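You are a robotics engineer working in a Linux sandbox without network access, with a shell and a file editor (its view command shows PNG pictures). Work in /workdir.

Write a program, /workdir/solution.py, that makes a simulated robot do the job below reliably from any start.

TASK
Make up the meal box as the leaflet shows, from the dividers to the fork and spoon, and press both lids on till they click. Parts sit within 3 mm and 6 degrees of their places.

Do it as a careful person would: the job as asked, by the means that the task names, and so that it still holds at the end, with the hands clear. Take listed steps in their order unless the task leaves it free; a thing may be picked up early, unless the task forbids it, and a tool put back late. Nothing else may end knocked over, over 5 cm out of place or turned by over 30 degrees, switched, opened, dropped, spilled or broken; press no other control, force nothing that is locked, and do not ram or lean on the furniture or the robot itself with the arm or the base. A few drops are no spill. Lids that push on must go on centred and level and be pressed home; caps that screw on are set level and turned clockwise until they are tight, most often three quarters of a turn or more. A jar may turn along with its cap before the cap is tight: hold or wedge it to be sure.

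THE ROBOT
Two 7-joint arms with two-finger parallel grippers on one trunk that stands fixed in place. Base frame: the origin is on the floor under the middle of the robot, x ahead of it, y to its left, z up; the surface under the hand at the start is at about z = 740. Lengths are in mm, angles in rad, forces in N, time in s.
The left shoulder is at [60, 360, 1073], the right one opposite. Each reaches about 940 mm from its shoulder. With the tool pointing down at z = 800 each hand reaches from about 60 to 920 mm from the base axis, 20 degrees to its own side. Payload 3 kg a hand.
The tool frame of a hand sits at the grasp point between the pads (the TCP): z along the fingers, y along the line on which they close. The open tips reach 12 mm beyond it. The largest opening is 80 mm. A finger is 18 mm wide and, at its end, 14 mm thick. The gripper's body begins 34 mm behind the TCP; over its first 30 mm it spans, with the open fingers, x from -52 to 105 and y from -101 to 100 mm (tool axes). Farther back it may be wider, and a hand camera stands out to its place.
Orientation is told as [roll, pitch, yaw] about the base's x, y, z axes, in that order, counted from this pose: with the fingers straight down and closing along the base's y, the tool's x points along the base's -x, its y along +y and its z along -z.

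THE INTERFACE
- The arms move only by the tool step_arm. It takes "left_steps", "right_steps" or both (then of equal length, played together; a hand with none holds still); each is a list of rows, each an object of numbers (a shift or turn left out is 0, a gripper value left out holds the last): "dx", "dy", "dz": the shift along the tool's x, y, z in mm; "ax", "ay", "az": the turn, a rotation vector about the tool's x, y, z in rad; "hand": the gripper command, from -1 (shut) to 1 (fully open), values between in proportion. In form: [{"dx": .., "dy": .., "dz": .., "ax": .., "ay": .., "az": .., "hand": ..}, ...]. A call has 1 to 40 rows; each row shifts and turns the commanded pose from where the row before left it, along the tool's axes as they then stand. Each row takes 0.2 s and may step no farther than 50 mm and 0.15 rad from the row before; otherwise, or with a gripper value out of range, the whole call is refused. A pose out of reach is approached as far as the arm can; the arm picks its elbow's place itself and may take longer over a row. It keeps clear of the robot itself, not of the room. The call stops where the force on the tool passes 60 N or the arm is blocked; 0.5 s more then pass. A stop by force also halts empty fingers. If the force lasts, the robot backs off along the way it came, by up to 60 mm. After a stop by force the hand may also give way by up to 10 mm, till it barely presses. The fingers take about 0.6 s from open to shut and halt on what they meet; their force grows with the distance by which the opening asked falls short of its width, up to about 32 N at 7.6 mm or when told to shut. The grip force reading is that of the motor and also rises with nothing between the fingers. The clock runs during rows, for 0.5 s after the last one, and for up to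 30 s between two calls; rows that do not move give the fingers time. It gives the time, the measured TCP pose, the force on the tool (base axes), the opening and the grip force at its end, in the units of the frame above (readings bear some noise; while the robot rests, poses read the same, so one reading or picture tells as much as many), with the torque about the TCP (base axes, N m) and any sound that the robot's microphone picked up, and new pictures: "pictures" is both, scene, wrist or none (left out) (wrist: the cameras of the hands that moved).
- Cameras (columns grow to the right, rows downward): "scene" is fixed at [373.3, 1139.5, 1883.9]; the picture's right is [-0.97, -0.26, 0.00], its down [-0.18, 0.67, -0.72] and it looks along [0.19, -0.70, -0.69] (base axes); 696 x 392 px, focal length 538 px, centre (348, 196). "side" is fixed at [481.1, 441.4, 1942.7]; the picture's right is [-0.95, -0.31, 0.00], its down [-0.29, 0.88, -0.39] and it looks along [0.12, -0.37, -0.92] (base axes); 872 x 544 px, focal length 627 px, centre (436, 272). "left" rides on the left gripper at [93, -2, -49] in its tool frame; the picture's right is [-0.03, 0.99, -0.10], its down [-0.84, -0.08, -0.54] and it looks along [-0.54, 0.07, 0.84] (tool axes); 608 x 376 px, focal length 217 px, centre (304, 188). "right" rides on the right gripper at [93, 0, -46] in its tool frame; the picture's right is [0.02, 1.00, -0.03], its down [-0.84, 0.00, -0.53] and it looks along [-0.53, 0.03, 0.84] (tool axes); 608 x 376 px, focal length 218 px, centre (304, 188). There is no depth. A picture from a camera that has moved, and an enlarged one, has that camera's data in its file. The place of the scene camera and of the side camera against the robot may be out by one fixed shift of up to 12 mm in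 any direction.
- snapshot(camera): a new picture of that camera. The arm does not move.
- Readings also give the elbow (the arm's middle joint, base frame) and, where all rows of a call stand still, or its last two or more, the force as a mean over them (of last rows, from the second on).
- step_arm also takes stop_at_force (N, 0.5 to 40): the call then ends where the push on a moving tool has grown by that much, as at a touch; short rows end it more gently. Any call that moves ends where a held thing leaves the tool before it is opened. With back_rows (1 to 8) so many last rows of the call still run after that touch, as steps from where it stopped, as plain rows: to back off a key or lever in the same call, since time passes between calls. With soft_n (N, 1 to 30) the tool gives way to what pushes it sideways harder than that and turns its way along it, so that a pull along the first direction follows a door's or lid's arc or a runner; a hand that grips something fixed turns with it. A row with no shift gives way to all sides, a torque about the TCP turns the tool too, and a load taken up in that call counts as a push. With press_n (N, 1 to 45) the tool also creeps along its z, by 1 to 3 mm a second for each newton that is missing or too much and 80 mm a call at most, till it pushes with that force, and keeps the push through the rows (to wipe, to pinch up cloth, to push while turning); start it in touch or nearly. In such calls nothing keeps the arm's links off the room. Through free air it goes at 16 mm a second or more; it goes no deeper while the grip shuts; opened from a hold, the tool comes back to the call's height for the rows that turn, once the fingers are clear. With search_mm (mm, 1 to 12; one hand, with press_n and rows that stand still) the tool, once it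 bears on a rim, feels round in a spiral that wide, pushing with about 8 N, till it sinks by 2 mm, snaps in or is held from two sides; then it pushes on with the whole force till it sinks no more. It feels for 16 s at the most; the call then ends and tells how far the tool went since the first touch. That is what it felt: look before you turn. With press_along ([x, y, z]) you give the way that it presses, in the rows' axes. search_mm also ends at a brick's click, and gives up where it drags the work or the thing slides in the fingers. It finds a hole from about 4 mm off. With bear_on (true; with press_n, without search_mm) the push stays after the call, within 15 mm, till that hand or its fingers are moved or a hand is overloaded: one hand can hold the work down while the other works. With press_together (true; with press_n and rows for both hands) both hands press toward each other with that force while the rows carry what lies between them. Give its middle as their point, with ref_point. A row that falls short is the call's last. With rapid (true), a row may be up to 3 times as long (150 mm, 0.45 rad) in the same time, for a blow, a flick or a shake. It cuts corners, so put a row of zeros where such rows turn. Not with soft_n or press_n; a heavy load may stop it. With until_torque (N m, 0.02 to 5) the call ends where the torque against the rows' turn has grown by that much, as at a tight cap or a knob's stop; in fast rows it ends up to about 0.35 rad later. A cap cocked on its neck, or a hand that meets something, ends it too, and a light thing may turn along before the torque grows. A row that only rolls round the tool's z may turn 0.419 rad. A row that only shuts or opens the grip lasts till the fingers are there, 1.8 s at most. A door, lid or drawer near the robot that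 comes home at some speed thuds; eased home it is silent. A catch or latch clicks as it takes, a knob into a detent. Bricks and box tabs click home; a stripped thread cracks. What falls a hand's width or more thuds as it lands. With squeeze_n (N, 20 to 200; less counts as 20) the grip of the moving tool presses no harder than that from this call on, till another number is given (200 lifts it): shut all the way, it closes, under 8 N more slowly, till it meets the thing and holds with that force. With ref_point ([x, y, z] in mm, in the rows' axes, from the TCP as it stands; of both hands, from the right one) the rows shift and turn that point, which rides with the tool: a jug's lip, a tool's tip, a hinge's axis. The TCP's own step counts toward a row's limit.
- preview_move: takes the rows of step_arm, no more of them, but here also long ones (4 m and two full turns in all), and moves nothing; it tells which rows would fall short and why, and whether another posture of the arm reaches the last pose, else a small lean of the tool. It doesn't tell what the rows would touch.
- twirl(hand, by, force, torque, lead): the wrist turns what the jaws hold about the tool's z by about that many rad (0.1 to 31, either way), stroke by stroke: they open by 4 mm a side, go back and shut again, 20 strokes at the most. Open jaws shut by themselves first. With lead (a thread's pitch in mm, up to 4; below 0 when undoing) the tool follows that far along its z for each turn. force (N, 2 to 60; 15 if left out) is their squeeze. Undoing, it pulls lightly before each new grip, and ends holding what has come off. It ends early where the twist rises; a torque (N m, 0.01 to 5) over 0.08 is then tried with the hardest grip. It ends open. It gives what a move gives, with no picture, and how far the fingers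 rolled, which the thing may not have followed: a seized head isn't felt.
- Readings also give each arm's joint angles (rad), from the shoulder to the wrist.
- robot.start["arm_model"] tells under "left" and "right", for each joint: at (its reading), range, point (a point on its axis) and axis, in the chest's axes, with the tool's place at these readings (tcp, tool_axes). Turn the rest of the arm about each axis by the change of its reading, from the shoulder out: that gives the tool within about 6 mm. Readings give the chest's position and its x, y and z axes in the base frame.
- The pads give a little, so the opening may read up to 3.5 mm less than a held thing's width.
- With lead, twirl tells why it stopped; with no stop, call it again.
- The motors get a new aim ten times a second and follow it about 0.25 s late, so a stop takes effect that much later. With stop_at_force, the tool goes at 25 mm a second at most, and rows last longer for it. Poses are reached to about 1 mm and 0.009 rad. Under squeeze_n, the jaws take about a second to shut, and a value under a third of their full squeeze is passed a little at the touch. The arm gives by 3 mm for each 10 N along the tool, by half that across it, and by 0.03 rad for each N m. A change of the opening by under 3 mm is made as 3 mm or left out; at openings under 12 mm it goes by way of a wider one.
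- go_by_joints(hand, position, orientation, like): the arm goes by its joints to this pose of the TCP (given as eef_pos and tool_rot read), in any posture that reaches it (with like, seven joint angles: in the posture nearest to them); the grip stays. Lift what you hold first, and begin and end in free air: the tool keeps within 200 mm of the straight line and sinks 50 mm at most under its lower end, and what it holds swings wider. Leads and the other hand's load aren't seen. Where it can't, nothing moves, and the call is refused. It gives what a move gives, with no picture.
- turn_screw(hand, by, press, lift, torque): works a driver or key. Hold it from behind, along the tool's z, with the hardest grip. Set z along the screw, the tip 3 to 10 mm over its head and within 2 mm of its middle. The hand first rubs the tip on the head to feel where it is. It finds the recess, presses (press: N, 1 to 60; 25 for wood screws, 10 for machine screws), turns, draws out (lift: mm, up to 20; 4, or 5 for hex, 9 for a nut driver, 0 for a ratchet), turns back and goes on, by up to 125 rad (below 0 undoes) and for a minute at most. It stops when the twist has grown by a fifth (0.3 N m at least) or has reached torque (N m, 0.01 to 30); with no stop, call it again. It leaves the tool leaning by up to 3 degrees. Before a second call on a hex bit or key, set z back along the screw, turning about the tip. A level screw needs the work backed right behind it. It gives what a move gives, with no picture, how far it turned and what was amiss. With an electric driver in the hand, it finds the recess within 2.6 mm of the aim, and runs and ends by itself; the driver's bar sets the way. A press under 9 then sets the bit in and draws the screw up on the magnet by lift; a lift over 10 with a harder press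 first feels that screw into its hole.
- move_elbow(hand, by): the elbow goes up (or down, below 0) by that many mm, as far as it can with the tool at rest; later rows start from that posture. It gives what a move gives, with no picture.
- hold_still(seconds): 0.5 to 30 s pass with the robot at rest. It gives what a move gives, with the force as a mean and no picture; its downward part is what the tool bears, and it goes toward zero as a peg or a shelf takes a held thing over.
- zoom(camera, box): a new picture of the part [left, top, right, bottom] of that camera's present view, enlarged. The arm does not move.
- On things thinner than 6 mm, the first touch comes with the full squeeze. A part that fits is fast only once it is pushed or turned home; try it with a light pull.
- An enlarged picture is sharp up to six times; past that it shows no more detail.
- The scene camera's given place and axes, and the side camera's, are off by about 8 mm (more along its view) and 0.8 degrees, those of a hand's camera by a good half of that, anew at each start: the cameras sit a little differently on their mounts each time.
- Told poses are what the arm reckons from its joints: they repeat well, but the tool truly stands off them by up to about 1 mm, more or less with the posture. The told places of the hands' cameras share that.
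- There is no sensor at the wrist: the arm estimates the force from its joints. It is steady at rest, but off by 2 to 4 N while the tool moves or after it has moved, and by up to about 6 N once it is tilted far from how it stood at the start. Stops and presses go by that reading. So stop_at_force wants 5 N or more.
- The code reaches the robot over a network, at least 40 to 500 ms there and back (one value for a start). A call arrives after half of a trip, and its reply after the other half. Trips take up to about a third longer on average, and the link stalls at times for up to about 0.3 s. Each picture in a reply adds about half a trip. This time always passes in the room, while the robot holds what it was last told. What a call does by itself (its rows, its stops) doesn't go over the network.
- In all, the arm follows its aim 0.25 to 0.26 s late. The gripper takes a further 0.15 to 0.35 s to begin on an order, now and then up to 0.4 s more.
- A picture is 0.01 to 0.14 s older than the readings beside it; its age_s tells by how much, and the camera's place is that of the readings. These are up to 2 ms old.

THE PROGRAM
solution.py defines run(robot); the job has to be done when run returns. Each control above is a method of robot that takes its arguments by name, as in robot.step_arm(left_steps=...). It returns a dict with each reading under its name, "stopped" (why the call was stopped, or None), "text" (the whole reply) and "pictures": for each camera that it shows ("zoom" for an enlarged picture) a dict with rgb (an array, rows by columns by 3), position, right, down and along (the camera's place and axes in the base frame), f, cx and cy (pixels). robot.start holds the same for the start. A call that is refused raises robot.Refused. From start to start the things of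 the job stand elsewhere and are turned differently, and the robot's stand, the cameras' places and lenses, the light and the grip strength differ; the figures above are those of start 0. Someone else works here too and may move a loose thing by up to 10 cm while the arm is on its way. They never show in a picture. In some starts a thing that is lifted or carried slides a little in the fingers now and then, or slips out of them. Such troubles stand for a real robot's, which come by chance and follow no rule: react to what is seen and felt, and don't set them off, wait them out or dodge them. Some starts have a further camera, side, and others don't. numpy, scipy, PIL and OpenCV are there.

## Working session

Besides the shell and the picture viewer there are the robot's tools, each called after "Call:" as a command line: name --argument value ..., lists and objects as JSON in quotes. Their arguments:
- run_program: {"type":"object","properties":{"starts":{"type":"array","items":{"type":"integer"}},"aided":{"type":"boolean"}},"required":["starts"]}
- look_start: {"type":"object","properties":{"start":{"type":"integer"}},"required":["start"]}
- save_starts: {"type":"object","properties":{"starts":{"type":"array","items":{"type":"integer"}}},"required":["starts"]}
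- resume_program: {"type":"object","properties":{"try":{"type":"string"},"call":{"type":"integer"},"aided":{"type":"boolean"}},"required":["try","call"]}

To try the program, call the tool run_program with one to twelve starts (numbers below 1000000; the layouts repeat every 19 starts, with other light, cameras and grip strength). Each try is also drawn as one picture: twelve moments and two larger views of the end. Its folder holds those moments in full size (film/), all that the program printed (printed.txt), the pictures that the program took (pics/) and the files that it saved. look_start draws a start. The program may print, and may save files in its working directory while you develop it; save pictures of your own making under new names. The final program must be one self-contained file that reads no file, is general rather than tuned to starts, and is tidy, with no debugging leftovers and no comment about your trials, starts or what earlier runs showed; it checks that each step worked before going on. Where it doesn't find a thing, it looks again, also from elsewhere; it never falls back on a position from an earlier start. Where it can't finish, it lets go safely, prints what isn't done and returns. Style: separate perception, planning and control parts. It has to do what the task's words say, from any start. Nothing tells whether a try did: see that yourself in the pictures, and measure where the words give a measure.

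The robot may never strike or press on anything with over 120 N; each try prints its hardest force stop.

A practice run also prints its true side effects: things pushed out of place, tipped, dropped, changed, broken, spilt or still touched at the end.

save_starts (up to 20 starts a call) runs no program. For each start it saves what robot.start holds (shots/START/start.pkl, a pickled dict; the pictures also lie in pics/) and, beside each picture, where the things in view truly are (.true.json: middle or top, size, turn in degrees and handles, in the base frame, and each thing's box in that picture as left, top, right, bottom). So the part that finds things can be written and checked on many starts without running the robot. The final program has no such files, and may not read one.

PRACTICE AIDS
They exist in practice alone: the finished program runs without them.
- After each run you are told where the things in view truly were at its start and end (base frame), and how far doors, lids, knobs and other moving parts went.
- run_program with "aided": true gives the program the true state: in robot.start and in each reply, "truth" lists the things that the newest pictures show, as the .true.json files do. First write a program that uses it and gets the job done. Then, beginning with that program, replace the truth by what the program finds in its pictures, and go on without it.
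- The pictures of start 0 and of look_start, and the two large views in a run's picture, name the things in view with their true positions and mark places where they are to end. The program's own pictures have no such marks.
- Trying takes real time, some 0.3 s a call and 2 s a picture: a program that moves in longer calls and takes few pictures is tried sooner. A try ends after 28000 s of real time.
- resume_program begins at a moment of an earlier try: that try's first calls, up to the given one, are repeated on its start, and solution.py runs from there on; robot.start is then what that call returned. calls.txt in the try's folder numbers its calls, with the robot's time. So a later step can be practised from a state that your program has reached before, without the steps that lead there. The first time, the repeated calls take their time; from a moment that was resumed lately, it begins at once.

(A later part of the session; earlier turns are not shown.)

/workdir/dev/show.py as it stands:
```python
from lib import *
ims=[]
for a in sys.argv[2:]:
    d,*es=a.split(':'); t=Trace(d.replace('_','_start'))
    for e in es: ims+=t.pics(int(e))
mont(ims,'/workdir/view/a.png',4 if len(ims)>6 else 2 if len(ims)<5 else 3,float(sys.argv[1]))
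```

Call:
run_program --starts '[103,107,108,109,110,111,113,114,115,117,118,119]'

```text
start 103: the program ran to its end; ended at 828 s after 447 calls; force stops 0; side effects: none; picture: runs/036_start103/film.png
truly, at the start (base frame, mm): meal box middle [799.0, -57.0, 752.0], turned -95.0 degrees; long divider middle [859.0, 241.0, 759.0], turned 94.0 degrees; short divider middle [793.0, 176.0, 759.0], turned 95.0 degrees; short divider middle [735.0, 195.0, 759.0], turned 86.0 degrees; rice tub middle [580.0, 117.0, 769.0], turned 177.0 degrees; stew tub middle [674.0, 179.0, 769.0], turned 1.0 degrees; sauce pot middle [566.0, 267.0, 764.0], turned 5.0 degrees; takeaway fork middle [662.0, -349.0, 758.0], turned 103.0 degrees; takeaway spoon middle [601.0, -301.0, 757.0], turned 98.0 degrees; sauce pot lid middle [668.0, 388.0, 742.0], turned -131.0 degrees; meal box lid middle [861.0, -293.0, 774.0], turned 3.0 degrees; meal lid board middle [735.0, -341.0, 744.0], turned -89.0 degrees; divider board middle [714.0, 231.0, 745.0], turned -86.0 degrees
truly, at the end (base frame, mm): meal box middle [672.0, -58.0, 752.0], turned 5.0 degrees; long divider middle [674.0, -75.0, 753.0], turned -175.0 degrees; short divider middle [637.0, -22.0, 753.0], turned 96.0 degrees; short divider middle [700.0, -16.0, 753.0], turned 95.0 degrees; rice tub middle [601.0, -26.0, 764.0], turned -175.0 degrees; stew tub middle [736.0, -13.0, 764.0], turned 5.0 degrees; sauce pot middle [667.0, -18.0, 758.0], turned 8.0 degrees; takeaway fork middle [676.0, -95.0, 746.0], turned 5.0 degrees; takeaway spoon middle [679.0, -130.0, 746.0], turned 6.0 degrees; sauce pot lid middle [667.0, -18.0, 777.0], turned 129.0 degrees; meal box lid middle [672.0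, -58.0, 792.0], turned 6.0 degrees; meal lid board middle [735.0, -341.0, 744.0], turned -89.0 degrees; divider board middle [714.0, 231.0, 745.0], turned -86.0 degrees
END f[0.3 0.5] s[0.3 1.1] clicks 2 slides [1, 1]
END t 827.5 calls 447 views 167 cpu 103

start 107: the program ran to its end; ended at 966 s after 444 calls; force stops 0; side effects: none; picture: runs/036_start107/film.png
truly, at the start (base frame, mm): meal box middle [820.0, 125.0, 760.0], turned -33.0 degrees; long divider middle [800.0, 425.0, 766.0], turned 108.0 degrees; short divider middle [767.0, 368.0, 766.0], turned 108.0 degrees; short divider middle [697.0, 339.0, 766.0], turned 109.0 degrees; rice tub middle [585.0, 338.0, 775.0], turned -114.0 degrees; stew tub middle [569.0, 237.0, 775.0], turned -129.0 degrees; sauce pot middle [698.0, 492.0, 770.0], turned -91.0 degrees; takeaway fork middle [771.0, -264.0, 766.0], turned -97.0 degrees; takeaway spoon middle [718.0, -232.0, 765.0], turned 103.0 degrees; sauce pot lid middle [612.0, 499.0, 757.0], turned -75.0 degrees; meal box lid middle [929.0, -329.0, 781.0], turned 156.0 degrees; divider board middle [674.0, 383.0, 753.0], turned -72.0 degrees; meal lid board middle [830.0, -240.0, 754.0], turned -89.0 degrees
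truly, at the end (base frame, mm): meal box middle [716.0, 93.0, 760.0], turned -33.0 degrees; long divider middle [708.0, 79.0, 761.0], turned 146.0 degrees; short divider middle [760.0, 106.0, 761.0], turned -123.0 degrees; short divider middle [712.0, 138.0, 761.0], turned -123.0 degrees; rice tub middle [684.0, 156.0, 770.0], turned -33.0 degrees; stew tub middle [787.0, 88.0, 770.0], turned -33.0 degrees; sauce pot middle [734.0, 122.0, 765.0], turned -108.0 degrees; takeaway fork middle [697.0, 63.0, 755.0], turned -33.0 degrees; takeaway spoon middle [679.0, 37.0, 754.0], turned -33.0 degrees; sauce pot lid middle [734.0, 122.0, 782.0], turned -37.0 degrees; meal box lid middle [716.0, 93.0, 796.0], turned 147.0 degrees; divider board middle [674.0, 383.0, 753.0], turned -72.0 degrees
END f[0.4 -0.6] s[-0.4 -0.4] clicks 2 slides [1, 1]
END t 965.5 calls 444 views 171 cpu 111

start 108: the program ran to its end; ended at 852 s after 442 calls; force stops 0; side effects: none; picture: runs/036_start108/film.png
truly, at the start (base frame, mm): meal box middle [760.0, -25.0, 760.0], turned 108.0 degrees; long divider middle [890.0, 308.0, 767.0], turned 77.0 degrees; short divider middle [833.0, 210.0, 767.0], turned 93.0 degrees; short divider middle [764.0, 213.0, 767.0], turned 94.0 degrees; rice tub middle [614.0, 254.0, 777.0], turned 101.0 degrees; stew tub middle [563.0, 146.0, 777.0], turned 119.0 degrees; sauce pot middle [777.0, 368.0, 771.0], turned 123.0 degrees; takeaway fork middle [625.0, -358.0, 769.0], turned 94.0 degrees; takeaway spoon middle [569.0, -301.0, 761.0], turned 101.0 degrees; sauce pot lid middle [674.0, 436.0, 750.0], turned 86.0 degrees; meal box lid middle [834.0, -297.0, 783.0], turned 48.0 degrees; meal lid board middle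 [705.0, -349.0, 753.0], turned -84.0 degrees; divider board middle [723.0, 258.0, 753.0], turned -86.0 degrees
truly, at the end (base frame, mm): meal box middle [682.0, -45.0, 760.0], turned 108.0 degrees; long divider middle [699.0, -39.0, 761.0], turned -72.0 degrees; short divider middle [655.0, -87.0, 761.0], turned -162.0 degrees; short divider middle [635.0, -27.0, 761.0], turned -161.0 degrees; rice tub middle [666.0, -122.0, 771.0], turned 108.0 degrees; stew tub middle [624.0, 7.0, 771.0], turned 108.0 degrees; sauce pot middle [645.0, -56.0, 766.0], turned 64.0 degrees; takeaway fork middle [717.0, -33.0, 754.0], turned 108.0 degrees; takeaway spoon middle [750.0, -22.0, 754.0], turned 108.0 degrees; sauce pot lid middle [645.0, -56.0, 785.0], turned 45.0 degrees; meal box lid middle [682.0, -45.0, 799.0], turned 108.0 degrees; meal lid board middle [709.0, -349.0, 753.0], turned -84.0 degrees; divider board middle [723.0, 258.0, 753.0], turned -86.0 degrees
END f[0.6 0.2] s[1. 0.2] clicks 2 slides [1, 1]
END t 851.8 calls 442 views 167 cpu 95

start 109: the program ran to its end; ended at 877 s after 458 calls; force stops 0; side effects: none; picture: runs/036_start109/film.png
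truly, at the start (base frame, mm): meal box middle [780.0, -85.0, 745.0], turned -3.0 degrees; long divider middle [888.0, 296.0, 752.0], turned 93.0 degrees; short divider middle [842.0, 251.0, 752.0], turned 93.0 degrees; short divider middle [775.0, 261.0, 752.0], turned 81.0 degrees; rice tub middle [615.0, 377.0, 761.0], turned -136.0 degrees; stew tub middle [657.0, 147.0, 757.0], turned 82.0 degrees; sauce pot middle [810.0, 372.0, 756.0], turned -103.0 degrees; takeaway fork middle [722.0, -374.0, 753.0], turned -82.0 degrees; takeaway spoon middle [639.0, -442.0, 742.0], turned -69.0 degrees; sauce pot lid middle [689.0, 365.0, 746.0], turned 52.0 degrees; meal box lid middle [926.0, -394.0, 767.0], turned -180.0 degrees; meal lid board middle [802.0, -376.0, 739.0], turned -85.0 degrees
truly, at the end (base frame, mm): meal box middle [697.0, -57.0, 745.0], turned -4.0 degrees; long divider middle [696.0, -73.0, 747.0], turned -4.0 degrees; short divider middle [728.0, -25.0, 747.0], turned 86.0 degrees; short divider middle [671.0, -21.0, 747.0], turned -94.0 degrees; rice tub middle [639.0, -19.0, 756.0], turned 175.0 degrees; stew tub middle [759.0, -28.0, 756.0], turned 176.0 degrees; sauce pot middle [699.0, -23.0, 751.0], turned -112.0 degrees; takeaway fork middle [694.0, -91.0, 741.0], turned -4.0 degrees; takeaway spoon middle [691.0, -122.0, 740.0], turned -4.0 degrees; sauce pot lid middle [699.0, -23.0, 768.0], turned 45.0 degrees; meal box lid middle [697.0, -57.0, 781.0], turned 176.0 degrees; divider board middle [759.0, 290.0, 739.0], turned -87.0 degrees; meal lid board middle [802.0, -376.0, 739.0], turned -85.0 degrees
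the fingers did not close on the pot lid.
END f[-0.2 -0.6] s[-0.5 -0.4] clicks 2 slides [1, 1]
END t 876.4 calls 458 views 171 cpu 104

start 110: the program ran to its end; ended at 844 s after 452 calls; force stops 0; side effects: none; picture: runs/036_start110/film.png
truly, at the start (base frame, mm): meal box middle [745.0, 16.0, 759.0], turned -153.0 degrees; long divider middle [861.0, 355.0, 766.0], turned 108.0 degrees; short divider middle [844.0, 282.0, 766.0], turned 109.0 degrees; short divider middle [764.0, 273.0, 766.0], turned 114.0 degrees; rice tub middle [614.0, 172.0, 775.0], turned -61.0 degrees; stew tub middle [656.0, 280.0, 775.0], turned -86.0 degrees; sauce pot middle [584.0, 416.0, 761.0], turned 11.0 degrees; takeaway fork middle [663.0, -304.0, 769.0], turned -102.0 degrees; takeaway spoon middle [589.0, -285.0, 765.0], turned 70.0 degrees; sauce pot lid middle [716.0, 434.0, 759.0], turned -25.0 degrees; meal box lid middle [843.0, -321.0, 783.0], turned -75.0 degrees; divider board middle [730.0, 313.0, 752.0], turned -72.0 degrees; meal lid board middle [728.0, -313.0, 753.0], turned -98.0 degrees
truly, at the end (base frame, mm): meal box middle [677.0, 6.0, 759.0], turned -163.0 degrees; long divider middle [672.0, 22.0, 760.0], turned -163.0 degrees; short divider middle [660.0, -38.0, 760.0], turned 107.0 degrees; short divider middle [717.0, -20.0, 760.0], turned 107.0 degrees; rice tub middle [750.0, -10.0, 770.0], turned 17.0 degrees; stew tub middle [627.0, -48.0, 770.0], turned -163.0 degrees; sauce pot middle [688.0, -29.0, 765.0], turned 19.0 degrees; takeaway fork middle [668.0, 40.0, 754.0], turned -162.0 degrees; takeaway spoon middle [657.0, 73.0, 754.0], turned -163.0 degrees; sauce pot lid middle [688.0, -29.0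, 783.0], turned -20.0 degrees; meal box lid middle [677.0, 6.0, 797.0], turned 17.0 degrees; meal lid board middle [728.0, -313.0, 753.0], turned -98.0 degrees; divider board middle [730.0, 313.0, 752.0], turned -72.0 degrees
END f[-0.5 1. ] s[-0.1 -0.3] clicks 2 slides [1, 2]
END t 844.0 calls 452 views 172 cpu 94

start 111: the program ran to its end; ended at 840 s after 464 calls; force stops 0; side effects: none; picture: runs/036_start111/film.png
truly, at the start (base frame, mm): meal box middle [800.0, 33.0, 750.0], turned 12.0 degrees; long divider middle [790.0, 357.0, 757.0], turned 17.0 degrees; short divider middle [807.0, 278.0, 757.0], turned 99.0 degrees; short divider middle [736.0, 259.0, 757.0], turned 103.0 degrees; rice tub middle [620.0, 193.0, 767.0], turned 15.0 degrees; stew tub middle [601.0, 303.0, 767.0], turned 91.0 degrees; sauce pot middle [601.0, 370.0, 762.0], turned 76.0 degrees; takeaway fork middle [678.0, -229.0, 760.0], turned -103.0 degrees; takeaway spoon middle [572.0, -201.0, 745.0], turned -112.0 degrees; sauce pot lid middle [520.0, 444.0, 741.0], turned -30.0 degrees; meal box lid middle [840.0, -320.0, 774.0], turned -52.0 degrees; divider board middle [710.0, 311.0, 743.0], turned -81.0 degrees; meal lid board middle [750.0, -245.0, 744.0], turned -103.0 degrees
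truly, at the end (base frame, mm): meal box middle [712.0, 21.0, 750.0], turned 2.0 degrees; long divider middle [712.0, 3.0, 752.0], turned 2.0 degrees; short divider middle [742.0, 60.0, 752.0], turned 92.0 degrees; short divider middle [679.0, 59.0, 752.0], turned 92.0 degrees; rice tub middle [644.0, 58.0, 762.0], turned 2.0 degrees; stew tub middle [777.0, 61.0, 762.0], turned 1.0 degrees; sauce pot middle [709.0, 60.0, 757.0], turned 82.0 degrees; takeaway fork middle [713.0, -16.0, 745.0], turned 2.0 degrees; takeaway spoon middle [713.0, -51.0, 745.0], turned 2.0 degrees; sauce pot lid middle [709.0, 60.0, 775.0], turned -12.0 degrees; meal box lid middle [712.0, 21.0, 790.0], turned 2.0 degrees; divider board middle [710.0, 311.0, 743.0], turned -81.0 degrees; meal lid board middle [750.0, -245.0, 744.0], turned -103.0 degrees
the pot lid is not where it was.
END f[0.4 -0. ] s[-0.4 -0.1] clicks 2 slides [1, 1]
END t 840.1 calls 464 views 177 cpu 109

start 113: the program ran to its end; ended at 931 s after 542 calls; force stops 0; side effects: none; picture: runs/036_start113/film.png
truly, at the start (base frame, mm): meal box middle [762.0, 123.0, 763.0], turned 5.0 degrees; long divider middle [764.0, 451.0, 769.0], turned -58.0 degrees; short divider middle [730.0, 366.0, 769.0], turned 96.0 degrees; short divider middle [692.0, 340.0, 769.0], turned 101.0 degrees; rice tub middle [530.0, 384.0, 778.0], turned 161.0 degrees; stew tub middle [591.0, 290.0, 778.0], turned -160.0 degrees; sauce pot middle [664.0, 557.0, 765.0], turned -57.0 degrees; takeaway fork middle [668.0, -237.0, 773.0], turned -62.0 degrees; takeaway spoon middle [600.0, -263.0, 769.0], turned 102.0 degrees; sauce pot lid middle [569.0, 558.0, 755.0], turned 127.0 degrees; meal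 box lid middle [849.0, -115.0, 784.0], turned 150.0 degrees; meal lid board middle [737.0, -205.0, 758.0], turned -64.0 degrees; divider board middle [666.0, 380.0, 757.0], turned -82.0 degrees
truly, at the end (base frame, mm): meal box middle [688.0, 80.0, 763.0], turned 5.0 degrees; long divider middle [690.0, 65.0, 764.0], turned 5.0 degrees; short divider middle [658.0, 111.0, 764.0], turned 96.0 degrees; short divider middle [713.0, 116.0, 764.0], turned 96.0 degrees; rice tub middle [629.0, 112.0, 773.0], turned 4.0 degrees; stew tub middle [746.0, 122.0, 773.0], turned -175.0 degrees; sauce pot middle [685.0, 115.0, 769.0], turned -39.0 degrees; takeaway fork middle [668.0, -237.0, 773.0], turned -62.0 degrees; takeaway spoon middle [600.0, -263.0, 769.0], turned 102.0 degrees; sauce pot lid middle [685.0, 115.0, 785.0], turned 146.0 degrees; meal box lid middle [849.0, -115.0, 784.0], turned 150.0 degrees; divider board middle [666.0, 380.0, 757.0], turned -82.0 degrees; meal lid board middle [737.0, -205.0, 758.0], turned -64.0 degrees
the fingers did not close on the pot lid.
the box is not where it was.
the fingers met something on the way to the pot lid.
the pot lid cannot be taken where it lies.
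the pot lid could not be made out in the fingers.
the pot lid is nowhere to be seen.
Not done: pot lid, fork, spoon, box lid; repeated attempts did not succeed.
END  clicks 0 slides []
END t 930.8 calls 542 views 225 cpu 147

start 114: the program ran to its end; ended at 818 s after 449 calls; force stops 0; side effects: none; picture: runs/036_start114/film.png
truly, at the start (base frame, mm): meal box middle [695.0, -69.0, 755.0], turned -15.0 degrees; long divider middle [903.0, 163.0, 761.0], turned -97.0 degrees; short divider middle [837.0, 213.0, 761.0], turned 77.0 degrees; short divider middle [786.0, 215.0, 761.0], turned 98.0 degrees; rice tub middle [700.0, 270.0, 771.0], turned -153.0 degrees; stew tub middle [655.0, 162.0, 771.0], turned 42.0 degrees; sauce pot middle [774.0, 347.0, 766.0], turned 79.0 degrees; takeaway fork middle [652.0, -331.0, 764.0], turned -87.0 degrees; takeaway spoon middle [541.0, -357.0, 746.0], turned -99.0 degrees; sauce pot lid middle [661.0, 408.0, 752.0], turned -114.0 degrees; meal box lid middle [782.0, -345.0, 778.0], turned 98.0 degrees; meal lid board middle [709.0, -332.0, 749.0], turned -96.0 degrees
truly, at the end (base frame, mm): meal box middle [679.0, -7.0, 755.0], turned -5.0 degrees; long divider middle [678.0, -24.0, 756.0], turned -5.0 degrees; short divider middle [653.0, 31.0, 756.0], turned -95.0 degrees; short divider middle [712.0, 26.0, 756.0], turned 85.0 degrees; rice tub middle [620.0, 34.0, 766.0], turned 175.0 degrees; stew tub middle [745.0, 23.0, 766.0], turned -5.0 degrees; sauce pot middle [681.0, 29.0, 761.0], turned 74.0 degrees; takeaway fork middle [675.0, -41.0, 749.0], turned -5.0 degrees; takeaway spoon middle [672.0, -75.0, 749.0], turned -5.0 degrees; sauce pot lid middle [681.0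, 29.0, 778.0], turned -56.0 degrees; meal box lid middle [679.0, -7.0, 792.0], turned 175.0 degrees; meal lid board middle [709.0, -332.0, 749.0], turned -96.0 degrees; divider board middle [781.0, 260.0, 748.0], turned -99.0 degrees
END f[-0.4 0.3] s[-0.1 -0.7] clicks 2 slides [1, 1]
END t 817.7 calls 449 views 170 cpu 108

start 115: the program ran to its end; ended at 783 s after 443 calls; force stops 0; side effects: none; picture: runs/036_start115/film.png
truly, at the start (base frame, mm): meal box middle [801.0, 61.0, 759.0], turned -118.0 degrees; long divider middle [868.0, 415.0, 766.0], turned 94.0 degrees; short divider middle [811.0, 358.0, 766.0], turned 94.0 degrees; short divider middle [746.0, 361.0, 766.0], turned 91.0 degrees; rice tub middle [682.0, 361.0, 775.0], turned 19.0 degrees; stew tub middle [637.0, 241.0, 771.0], turned -58.0 degrees; sauce pot middle [782.0, 462.0, 770.0], turned -149.0 degrees; takeaway fork middle [705.0, -254.0, 768.0], turned -78.0 degrees; takeaway spoon middle [639.0, -255.0, 768.0], turned 92.0 degrees; sauce pot lid middle [646.0, 479.0, 759.0], turned 133.0 degrees; meal box lid middle [873.0, -288.0, 782.0], turned -11.0 degrees; divider board middle [724.0, 397.0, 753.0], turned -86.0 degrees; meal lid board middle [770.0, -249.0, 753.0], turned -80.0 degrees
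truly, at the end (base frame, mm): meal box middle [721.0, 62.0, 759.0], turned -118.0 degrees; long divider middle [706.0, 69.0, 761.0], turned -118.0 degrees; short divider middle [738.0, 19.0, 761.0], turned 152.0 degrees; short divider middle [765.0, 71.0, 761.0], turned 152.0 degrees; rice tub middle [780.0, 100.0, 770.0], turned 62.0 degrees; stew tub middle [722.0, -10.0, 770.0], turned -118.0 degrees; sauce pot middle [751.0, 46.0, 765.0], turned -102.0 degrees; takeaway fork middle [690.0, 78.0, 754.0], turned -118.0 degrees; takeaway spoon middle [662.0, 93.0, 754.0], turned -118.0 degrees; sauce pot lid middle [751.0, 46.0, 782.0], turned 164.0 degrees; meal box lid middle [721.0, 62.0, 796.0], turned 62.0 degrees; divider board middle [724.0, 397.0, 753.0], turned -86.0 degrees; meal lid board middle [770.0, -249.0, 753.0], turned -80.0 degrees
END f[0.2 -0.9] s[-0.1 0.1] clicks 2 slides [1, 1]
END t 783.3 calls 443 views 167 cpu 103

start 117: the program ran to its end; ended at 884 s after 444 calls; force stops 0; side effects: none; picture: runs/036_start117/film.png
truly, at the start (base frame, mm): meal box middle [782.0, 246.0, 757.0], turned 80.0 degrees; long divider middle [609.0, 473.0, 764.0], turned -97.0 degrees; short divider middle [691.0, 486.0, 764.0], turned 88.0 degrees; short divider middle [659.0, 481.0, 764.0], turned 97.0 degrees; rice tub middle [706.0, 618.0, 773.0], turned -28.0 degrees; stew tub middle [507.0, 405.0, 773.0], turned -156.0 degrees; sauce pot middle [603.0, 610.0, 768.0], turned -165.0 degrees; takeaway fork middle [723.0, -111.0, 767.0], turned -104.0 degrees; takeaway spoon middle [657.0, -10.0, 759.0], turned -94.0 degrees; sauce pot lid middle [481.0, 605.0, 758.0], turned -83.0 degrees; meal box lid middle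 [861.0, -148.0, 781.0], turned -15.0 degrees; meal lid board middle [790.0, -103.0, 752.0], turned -94.0 degrees; divider board middle [618.0, 521.0, 751.0], turned -83.0 degrees
truly, at the end (base frame, mm): meal box middle [645.0, 196.0, 757.0], turned -80.0 degrees; long divider middle [629.0, 193.0, 759.0], turned 100.0 degrees; short divider middle [686.0, 173.0, 759.0], turned 10.0 degrees; short divider middle [675.0, 232.0, 759.0], turned -170.0 degrees; rice tub middle [669.0, 264.0, 768.0], turned -79.0 degrees; stew tub middle [692.0, 141.0, 768.0], turned -79.0 degrees; sauce pot middle [680.0, 202.0, 763.0], turned 130.0 degrees; takeaway fork middle [611.0, 190.0, 752.0], turned -80.0 degrees; takeaway spoon middle [579.0, 185.0, 752.0], turned -80.0 degrees; sauce pot lid middle [680.0, 202.0, 781.0], turned -132.0 degrees; meal box lid middle [645.0, 196.0, 794.0], turned 100.0 degrees; divider board middle [618.0, 521.0, 751.0], turned -83.0 degrees
END f[0.3 -0.2] s[-0.1 0.5] clicks 2 slides [1, 1]
END t 883.8 calls 444 views 165 cpu 109

start 118: the program ran to its end; ended at 801 s after 449 calls; force stops 0; side effects: none; picture: runs/036_start118/film.png
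truly, at the start (base frame, mm): meal box middle [790.0, 76.0, 755.0], turned -121.0 degrees; long divider middle [863.0, 360.0, 752.0], turned 98.0 degrees; short divider middle [764.0, 389.0, 761.0], turned 113.0 degrees; short divider middle [725.0, 370.0, 761.0], turned 119.0 degrees; rice tub middle [561.0, 265.0, 769.0], turned -85.0 degrees; stew tub middle [565.0, 367.0, 769.0], turned 87.0 degrees; sauce pot middle [679.0, 483.0, 765.0], turned -92.0 degrees; takeaway fork middle [693.0, -247.0, 765.0], turned 95.0 degrees; takeaway spoon middle [638.0, -365.0, 757.0], turned 101.0 degrees; sauce pot lid middle [576.0, 445.0, 755.0], turned -43.0 degrees; meal box lid middle [871.0, -330.0, 774.0], turned -157.0 degrees; meal lid board middle [763.0, -250.0, 750.0], turned -86.0 degrees
truly, at the end (base frame, mm): meal box middle [720.0, 65.0, 755.0], turned -122.0 degrees; long divider middle [707.0, 73.0, 756.0], turned -122.0 degrees; short divider middle [734.0, 24.0, 756.0], turned 148.0 degrees; short divider middle [762.0, 70.0, 756.0], turned 148.0 degrees; rice tub middle [779.0, 97.0, 765.0], turned -122.0 degrees; stew tub middle [718.0, -1.0, 765.0], turned 58.0 degrees; sauce pot middle [747.0, 48.0, 760.0], turned -51.0 degrees; takeaway fork middle [692.0, 82.0, 750.0], turned -122.0 degrees; takeaway spoon middle [666.0, 98.0, 750.0], turned -121.0 degrees; sauce pot lid middle [747.0, 48.0, 776.0], turned -14.0 degrees; meal box lid middle [720.0, 65.0, 789.0], turned -122.0 degrees; divider board middle [668.0, 388.0, 749.0], turned -71.0 degrees; meal lid board middle [764.0, -250.0, 750.0], turned -86.0 degrees
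END f[0. -0.5] s[0.3 0.2] clicks 2 slides [1, 1]
END t 801.4 calls 449 views 167 cpu 100

start 119: the program ran to its end; ended at 882 s after 493 calls; force stops 0; side effects: none; picture: runs/036_start119/film.png
truly, at the start (base frame, mm): meal box middle [807.0, -132.0, 752.0], turned 144.0 degrees; long divider middle [915.0, 180.0, 758.0], turned 52.0 degrees; short divider middle [814.0, 93.0, 758.0], turned 83.0 degrees; short divider middle [752.0, 115.0, 758.0], turned 94.0 degrees; rice tub middle [618.0, 182.0, 768.0], turned 139.0 degrees; stew tub middle [630.0, 64.0, 768.0], turned -171.0 degrees; sauce pot middle [616.0, 277.0, 763.0], turned -87.0 degrees; takeaway fork middle [646.0, -435.0, 759.0], turned 84.0 degrees; takeaway spoon middle [552.0, -316.0, 743.0], turned 35.0 degrees; sauce pot lid middle [777.0, 322.0, 743.0], turned -179.0 degrees; meal box lid middle [793.0, -394.0, 774.0], turned -13.0 degrees; divider board middle [749.0, 154.0, 745.0], turned -98.0 degrees; meal lid board middle [715.0, -442.0, 745.0], turned -96.0 degrees
truly, at the end (base frame, mm): meal box middle [670.0, -112.0, 752.0], turned 4.0 degrees; long divider middle [671.0, -129.0, 753.0], turned 4.0 degrees; short divider middle [638.0, -78.0, 753.0], turned -86.0 degrees; short divider middle [697.0, -73.0, 753.0], turned 94.0 degrees; rice tub middle [603.0, -80.0, 763.0], turned 4.0 degrees; stew tub middle [732.0, -70.0, 763.0], turned -176.0 degrees; sauce pot middle [667.0, -75.0, 758.0], turned -80.0 degrees; takeaway fork middle [672.0, -147.0, 746.0], turned 4.0 degrees; takeaway spoon middle [674.0, -181.0, 746.0], turned 4.0 degrees; sauce pot lid middle [667.0, -75.0, 775.0], turned 140.0 degrees; meal box lid middle [670.0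, -112.0, 789.0], turned 4.0 degrees; meal lid board middle [715.0, -442.0, 745.0], turned -96.0 degrees
the pot lid is not where it was.
the box lid slipped out of the fingers.
END f[-0.1 -0. ] s[-0.1 -0.3] clicks 2 slides [1, 1]
END t 882.0 calls 493 views 190 cpu 113
```

```bash
cd /workdir; cp -r src src_036; sed -n '/MISFIT sauce pot/,$p' runs/036_start113/trace.txt | cut -c1-185 | head -150
```

```text
MISFIT sauce pot [-0.8 0.6 0. ] [-0.2 -0.2 0. ]
  E57 measure pot lid[569.2 557.6 754.7] -> True d[-0.1 0.9 0.3 1.7 0.7 -2.3] | pot l:62/149,61/158
#250 take pot lid[569.2 557.6 754.7]
   pick left [0. 0. 15.2] z[0.0, 0.0, -1.0] open 60 cost 0.0
  E58 missing pot lid[569.2 557.6 754.7] -> d[-0. -0. -0. -0. 0. 0.] | pot l:78/59
   #254 l stop_8 z765.2 F[0 1 0] g60.0 
   #255 l squee20 z765.2 F[0 1 0] g46.7 
#256 put left
  E59 measure_load pot lid(held) -> True d[0. 0. 0.9 0.1 -0. -0. ] | pot l:24/21,17/48,0/11,0/23
  E60 match_up pot lid(held) sauce pot[690.8 133.7 768.9] -> d[-0.3 0. -0.9 0.1 0.1 -0. ] d[0. -0. 0. 0. 0. -0.] | pot l:78/23,59/56,0/18,0/40 box:95/161,64/28,100/189,100/43
   #264 l stop_8 z810.9 F[-2 1 0] g46.7 
   #265 l stop_8 z805.8 F[-1 2 0] g46.7 
   lowered to 9.9 [0.2 0.4 -9.9 0.3 0.2 -0. ]
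   #266 l stop_8 z796.3 F[-2 2 3] g46.7 
   lowered to 0.4 [-0.7 -0.1 -0.4 0.2 -0.3 -0.1]
   #267 l squee200 z794.3 F[-2 1 0] g51.6 
  E61 measure box[693.5 99.2 763.1] -> True d[-0.3 -0.4 0. -0. -0. -0. ] | box:95/209,64/189 long :90/127,83/36
  E62 measure pot lid[692.8 136.1 788.3] -> True d[1.4 2.8 2.6 -1.6 8.4 0.1] | pot l:65/113,38/117
MISFIT pot lid [1.6 3.3 3.1] [-1.7 8.3 0. ]
#275 press_on pot lid[692.8 136.1 788.3]
  E63 missing pot lid[692.8 136.1 788.3] -> d[0. 0. 0. -0. -0. -0.] | box:98/189
   #280 l stop_8 z804.0 F[-1 1 5] g0.0 
   #281 l press25 z802.7 F[-6 2 26] g0.0 {'heard': 'snap'}
  E64 measure box[693.9 99. 763.1] -> True d[0.3 -0.2 0. -0. -0. -0. ] | box:95/208,61/183 long :93/121,78/37
  E65 measure pot lid[691.9 134.9 791.1] -> True d[-1.3 0.4 2.8 14.8 -3.6 -0.7] | pot l:48/113,74/120
MISFIT pot lid [0.3 2.3 5.9] [13.1 4.4 -0. ]
#288 take pot lid[691.9 134.9 791.1]
   pick left [0. 0. 15.2] z[0.0, 0.0, -1.0] open 60 cost 2.7
  E66 missing pot lid[691.9 134.9 791.1] -> d[0. 0. 0. 0. 0. -0.] | box:93/95
   #292 l stop_8 z800.9 F[-1 2 0] g60.0 
   #293 l squee20 z803.2 F[-1 2 5] g17.4 
   #294 l squee200 z804.3 F[-1 2 -1] g60.3 
Trying again: the fingers did not close on the pot lid.
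  E67 measure box[687.9 107.4 763.1] -> True d[-5.5 8.7 -0. 0. -0. 1.3] | box:62/149,96/168 long :76/131,73/48
  E68 measure pot lid[686.1 142.3 788. ] -> True d[1.8 -4.2 -2. -26.9 -5.4 1.1] | pot l:67/138,57/49
MISFIT pot lid [1.3 1.4 2.8] [-14. -0.6 0. ]
#301 press_on pot lid[686.1 142.3 788. ]
  E69 missing pot lid[686.1 142.3 788. ] -> d[0. -0. 0. 0. -0. -0.] | box:92/116
   #307 l stop_8 z803.2 F[-2 2 7] g0.0 
   #308 l press25 z802.8 F[-6 4 25] g0.0 
  E70 measure box[688.4 107.2 763.1] -> True d[0.5 -0.2 0. -0. -0. -0. ] | box:79/155,97/135 long :86/139,94/33
  E71 measure pot lid[685.8 142.6 787.9] -> True d[-0.8 0.5 0. -0.1 0.4 3.5] | pot l:70/150,65/52
MISFIT pot lid [0.6 1.9 2.7] [-14.1 -0.1 0. ]
#315 take pot lid[685.8 142.6 787.9]
   pick left [0. 0. 16.] z[0.1, -0.06, -0.99] open 60 cost 7.1
  E72 missing pot lid[685.8 142.6 787.9] -> d[-0. 0. 0. -0. -0. 0.] | box:92/166
   #319 l stop_8 z797.5 F[-1 1 -1] g59.7 
   #320 l squee20 z802.0 F[-1 3 8] g28.1 
   #321 l squee200 z803.2 F[0 0 -1] g59.7 
Trying again: the fingers did not close on the pot lid.
  E73 measure box[689.7 104.9 763.1] -> True d[1.1 -2.4 -0. -0. -0. -0.3] | box:91/161,91/118 long :86/139,100/28
  E74 measure pot lid[686.9 141.2 788.1] -> True d[-0.3 0.9 0.4 -0.2 -0.7 -0.6] | pot l:68/150,67/55
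MISFIT pot lid [0.1 2.9 2.9] [-14.2 -0.8 0. ]
#328 take pot lid[686.9 141.2 788.1]
   pick left [0. 0. 16.] z[0.1, 0.06, -0.99] open 60 cost 18.7
  E75 missing pot lid[686.9 141.2 788.1] -> d[-0. -0. 0. -0. 0. -0.] | box:99/141
   #332 l stop_8 z798.5 F[-2 1 -1] g59.7 
   #333 l squee20 z801.8 F[-4 2 7] g22.9 
   #334 l squee200 z803.4 F[-2 1 -1] g60.0 
Trying again: the fingers did not close on the pot lid.
  E76 measure box[694.4 99.8 763.1] -> True d[4.3 -5.4 -0. 0. -0. -0.5] | box:92/156,88/114 long :41/135,32/31
  E77 measure pot lid[691.8 135.8 788.9] -> True d[-0.6 -0.5 0.7 0.1 3.4 0.9] | pot l:67/132,46/79
MISFIT pot lid [-0.1 2.5 3.7] [-14.3 2.7 0. ]
#341 take pot lid[691.8 135.8 788.9]
   pick left [0. 0. 16.] z[0.1, -0.06, -0.99] open 60 cost 31.4
  E78 missing pot lid[691.8 135.8 788.9] -> d[0. 0. 0. -0. 0. -0.] | box:90/163
   #345 l stop_8 z798.6 F[-2 1 -1] g60.0 
   #346 l squee20 z802.5 F[-2 4 5] g24.9 
   #347 l squee200 z803.7 F[-3 1 -2] g60.0 
Trying again: the fingers did not close on the pot lid.
  E79 measure box[693.6 97.2 763.1] -> True d[-1. -2.5 0. -0. -0. 0.1] | box:94/219,63/168 long :84/127,91/33
  E80 measure pot lid[692.2 129.6 793.8] -> True d[0.4 -4.8 3.9 0.1 2.5 -0.4] | pot l:69/109,57/110
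MISFIT pot lid [1. -1.2 8.6] [-14.3 5.2 0. ]
#354 take pot lid[692.2 129.6 793.8]
   pick left [0. 0. 18.3] z[0.1, -0.06, -0.99] open 60 cost 9.0
  E81 missing pot lid[692.2 129.6 793.8] -> d[0. 0. 0. 0. 0. 0.] | box:98/163
   #359 l stop_8 z805.2 F[-2 0 -2] g60.0 
   #360 l squee20 z805.1 F[-2 1 -2] g0.0 
   #361 l squee200 z805.1 F[-2 1 -2] g60.6 
Trying again: the fingers did not close on the pot lid.
  E82 measure box[693.6 97.2 763.1] -> False d[-0. -0. 0. 0. 0. -0.] | box:23/150,24/112 long :15/155,8/39
Trying again: the box is not where it was.
#368 search box[693.6 97.2 763.1]
  E83 identify ['long divider[695.3 81.9 764.7]', 'short divider[663.8 128.5 764.4]', 'short divider[718.8 132.6 764.7]', 'rice tub[630.8 125.5 773.7]', 'stew tub[749.7 134.6 773.5]', '
  E84 identify ['long divider[695.3 81.9 764.7]', 'short divider[663.8 128.5 764.4]', 'short divider[718.8 132.6 764.7]', 'rice tub[630.8 125.5 773.7]', 'stew tub[749.7 134.6 773.5]', '
  E85 identify ['long divider[695.3 81.9 764.7]', 'short divider[663.8 128.5 764.4]', 'short divider[718.8 132.6 764.7]', 'rice tub[630.8 125.5 773.7]', 'stew tub[749.7 134.6 773.5]', '
  E86 refind_box -> True | 
  E87 refind box[688.9 82.4 763.1] -> True d[-5.8 -14.4 -0. 0. 0. 0.2] | 
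  E88 measure box[688.5 81.8 763.1] -> True d[-0.4 -0.6 -0. -0. -0. -0.4] | box:6/146,16/128 long :59/148,10/58
  E89 measure pot lid[685.4 110.5 789.3] -> True d[-1.5 -2.3 -5.4 -0.5 -3.2 2.2] | pot l:65/154,75/44
MISFIT pot lid [-1.1 -4.7 4.1] [-14.6 1.9 0. ]
#380 take pot lid[685.4 110.5 789.3]
   pick left [0. 0. 16.] z[0.1, 0.06, -0.99] open 60 cost 29.8
  E90 missing pot lid[685.4 110.5 789.3] -> d[0. -0. 0. -0. 0. -0.] | box:95/148
   #384 l stop_8 z813.6 F[-2 1 -1] g60.0 touch 
Trying again: the fingers met something on the way to the pot lid.
  E91 measure box[688.6 81. 763.1] -> True d[0. -0.9 -0. -0. 0. 0.2] | box:9/166,9/129 long :51/148,11/118
  E92 measure pot lid[684.4 111.7 787.1] -> True d[-0.1 2.7 -1.5 0.4 -4.1 2.3] | pot l:76/152,57/46
MISFIT pot lid [-1.9 -2.5 2. ] [-13.7 -2.3 0. ]
#391 take pot lid[684.4 111.7 787.1]
   pick left [0. 0. 16.] z[0.08, -0.08, -0.99] open 54 cost 46.8
  E93 missing pot lid[684.4 111.7 787.1] -> d[-0. 0. 0. 0. 0. -0.] | box:72/164
   #395 l stop_8 z801.4 F[0 1 0] g53.9 touch 
Trying again: the fingers met something on the way to the pot lid.
  E94 measure box[687.7 80.9 763.1] -> True d[-0.8 0. 0. -0. -0. 0.7] | box:8/142,9/118 long :49/146,19/36
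  E95 measure pot lid[685. 110.3 789.8] -> True d[0.8 -2.3 2.2 0.1 6.6 -2.6] | pot l:73/131,49/80
MISFIT pot lid [-0.2 -4.1 4.6] [-14.4 4.4 0. ]
#402 take pot lid[685. 110.3 789.8]
   
   JOINTS left [0.8 -0.5 -1. 2.6 -0.6 0.9 0.2] [-0.1 -0.3 -0.1 2.6 -0. 0.8 -0.2]
Trying again: the pot lid cannot be taken where it lies.
  E96 measure box[689.1 80. 763.1] -> True d[1.3 -1. 0. -0. -0. -0.4] | box:17/192,4/182 long :5/39,46/105
  E97 measure pot lid[684.2 112.5 786.8] -> True d[-0.3 4.4 -2. 3. -12.6 0.6] | pot l:51/152,53/146
MISFIT pot lid [-2.3 -0.8 1.6] [-10.1 -7.9 0. ]
#426 take pot lid[684.2 112.5 786.8]
   pick left [0. 0. 15.2] z[0.0, 0.0, -1.0] open 60 cost 2.5
  E98 missing pot lid[684.2 112.5 786.8] -> d[-0. 0. 0. 0. -0. -0.] | box:91/173
   #430 l stop_8 z795.5 F[-2 0 -2] g60.0 
   #431 l squee20 z795.8 F[-2 0 -1] g47.0 
#432 put left
  E99 measure_load pot lid(held) -> True d[1.8 0. -6.3 0. 8.7 0. ] | pot l:5/20,4/48,0/10,0/21
  E100 match_up pot lid(held) sauce pot[684.5 112.8 768.9] -> d[-0.7 0. 0.1 0.1 -0. 0. ] d[0. -0. 0. -0. -0. 0.] | pot l:57/23,59/54,0/0,0/0 box:97/161,93/27,97/194,100/40
  E101 measure_load pot lid(held) -> False d[-0. 0. 0. 0. 0. -0.] | pot l:0/16,12/40,0/15,0/35
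#445 set_down left
   #446 l stop_8 z796.0 F[-1 2 0] g47.0 touch 
   #447 l squee200 z796.0 F[-1 2 -1] g51.0 
Trying again: the pot lid could not be made out in the fingers.
#448 search pot lid[688.1 112.5 781.2]
  E102 identify ['pot lid[688.1 112.5 781.2]'] -> | 
  E103 refind pot lid[688.1 112.5 781.2] -> False d[0. 0. 0. 0. -0. -0.] | 
  E104 identify ['pot lid[688.1 112.5 781.2]'] -> | 
  E105 refind pot lid[688.1 112.5 781.2] -> False d[0. 0. 0. 0. -0. -0.] | 
Trying again: the pot lid is nowhere to be seen.
  E106 measure box[691.6 82.3 763.1] -> True d[0.3 -0.8 0. -0. -0. -0.6] | box:18/174,17/201 long :16/58,4/50
  E107 measure pot lid[683.7 113.2 785.2] -> True d[-4.5 2.5 4.3 10.7 -3.1 -0.2] | pot l:74/116,97/78
MISFIT pot lid [-5.4 -2.2 -0. ] [-0. -1.2 0. ]
#479 take pot lid[683.7 113.2 785.2]
   pick left [0. 0. 15.2] z[0.0, 0.0, -1.0] open 60 cost 1.9
  E108 missing pot lid[683.7 113.2 785.2] -> d[0. 0. 0. -0. -0. -0.] | box:100/145
   #484 l stop_8 z794.2 F[-3 2 0] g60.0 
   #485 l squee20 z794.2 F[-3 2 0] g46.7 
#486 put left
  E109 measure_load pot lid(held) -> True d[-1.8 -0.5 -2.3 -3.1 11.4 -0. ] | pot l:5/20,2/49,0/9,0/21
  E110 match_up pot lid(held) sauce pot[686.4 113.7 768.9] -> d[0.7 0.2 0. 0.2 -0.7 0. ] d[0. 0. 0. -0. 0. 0.] | pot l:43/23,53/57,0/0,0/0 box:66/161,81/21,96/187,90/39
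  E111 measure_load pot lid(held) -> False d[-0. -0. 0. 0. -0. 0.] | pot l:0/15,11/38,0/20,0/46
#499 set_down left
   #500 l stop_8 z794.1 F[-2 1 -2] g46.7 touch 
   #501 l squee200 z794.0 F[-1 1 -2] g50.8 
Trying again: the pot lid could not be made out in the fingers.
#502 search pot lid[686. 113.3 782.6]
```

```bash
cd /workdir/dev && python3 show.py 0.8 036_113:57:59:62:65:88
```

```text
(no output)
```

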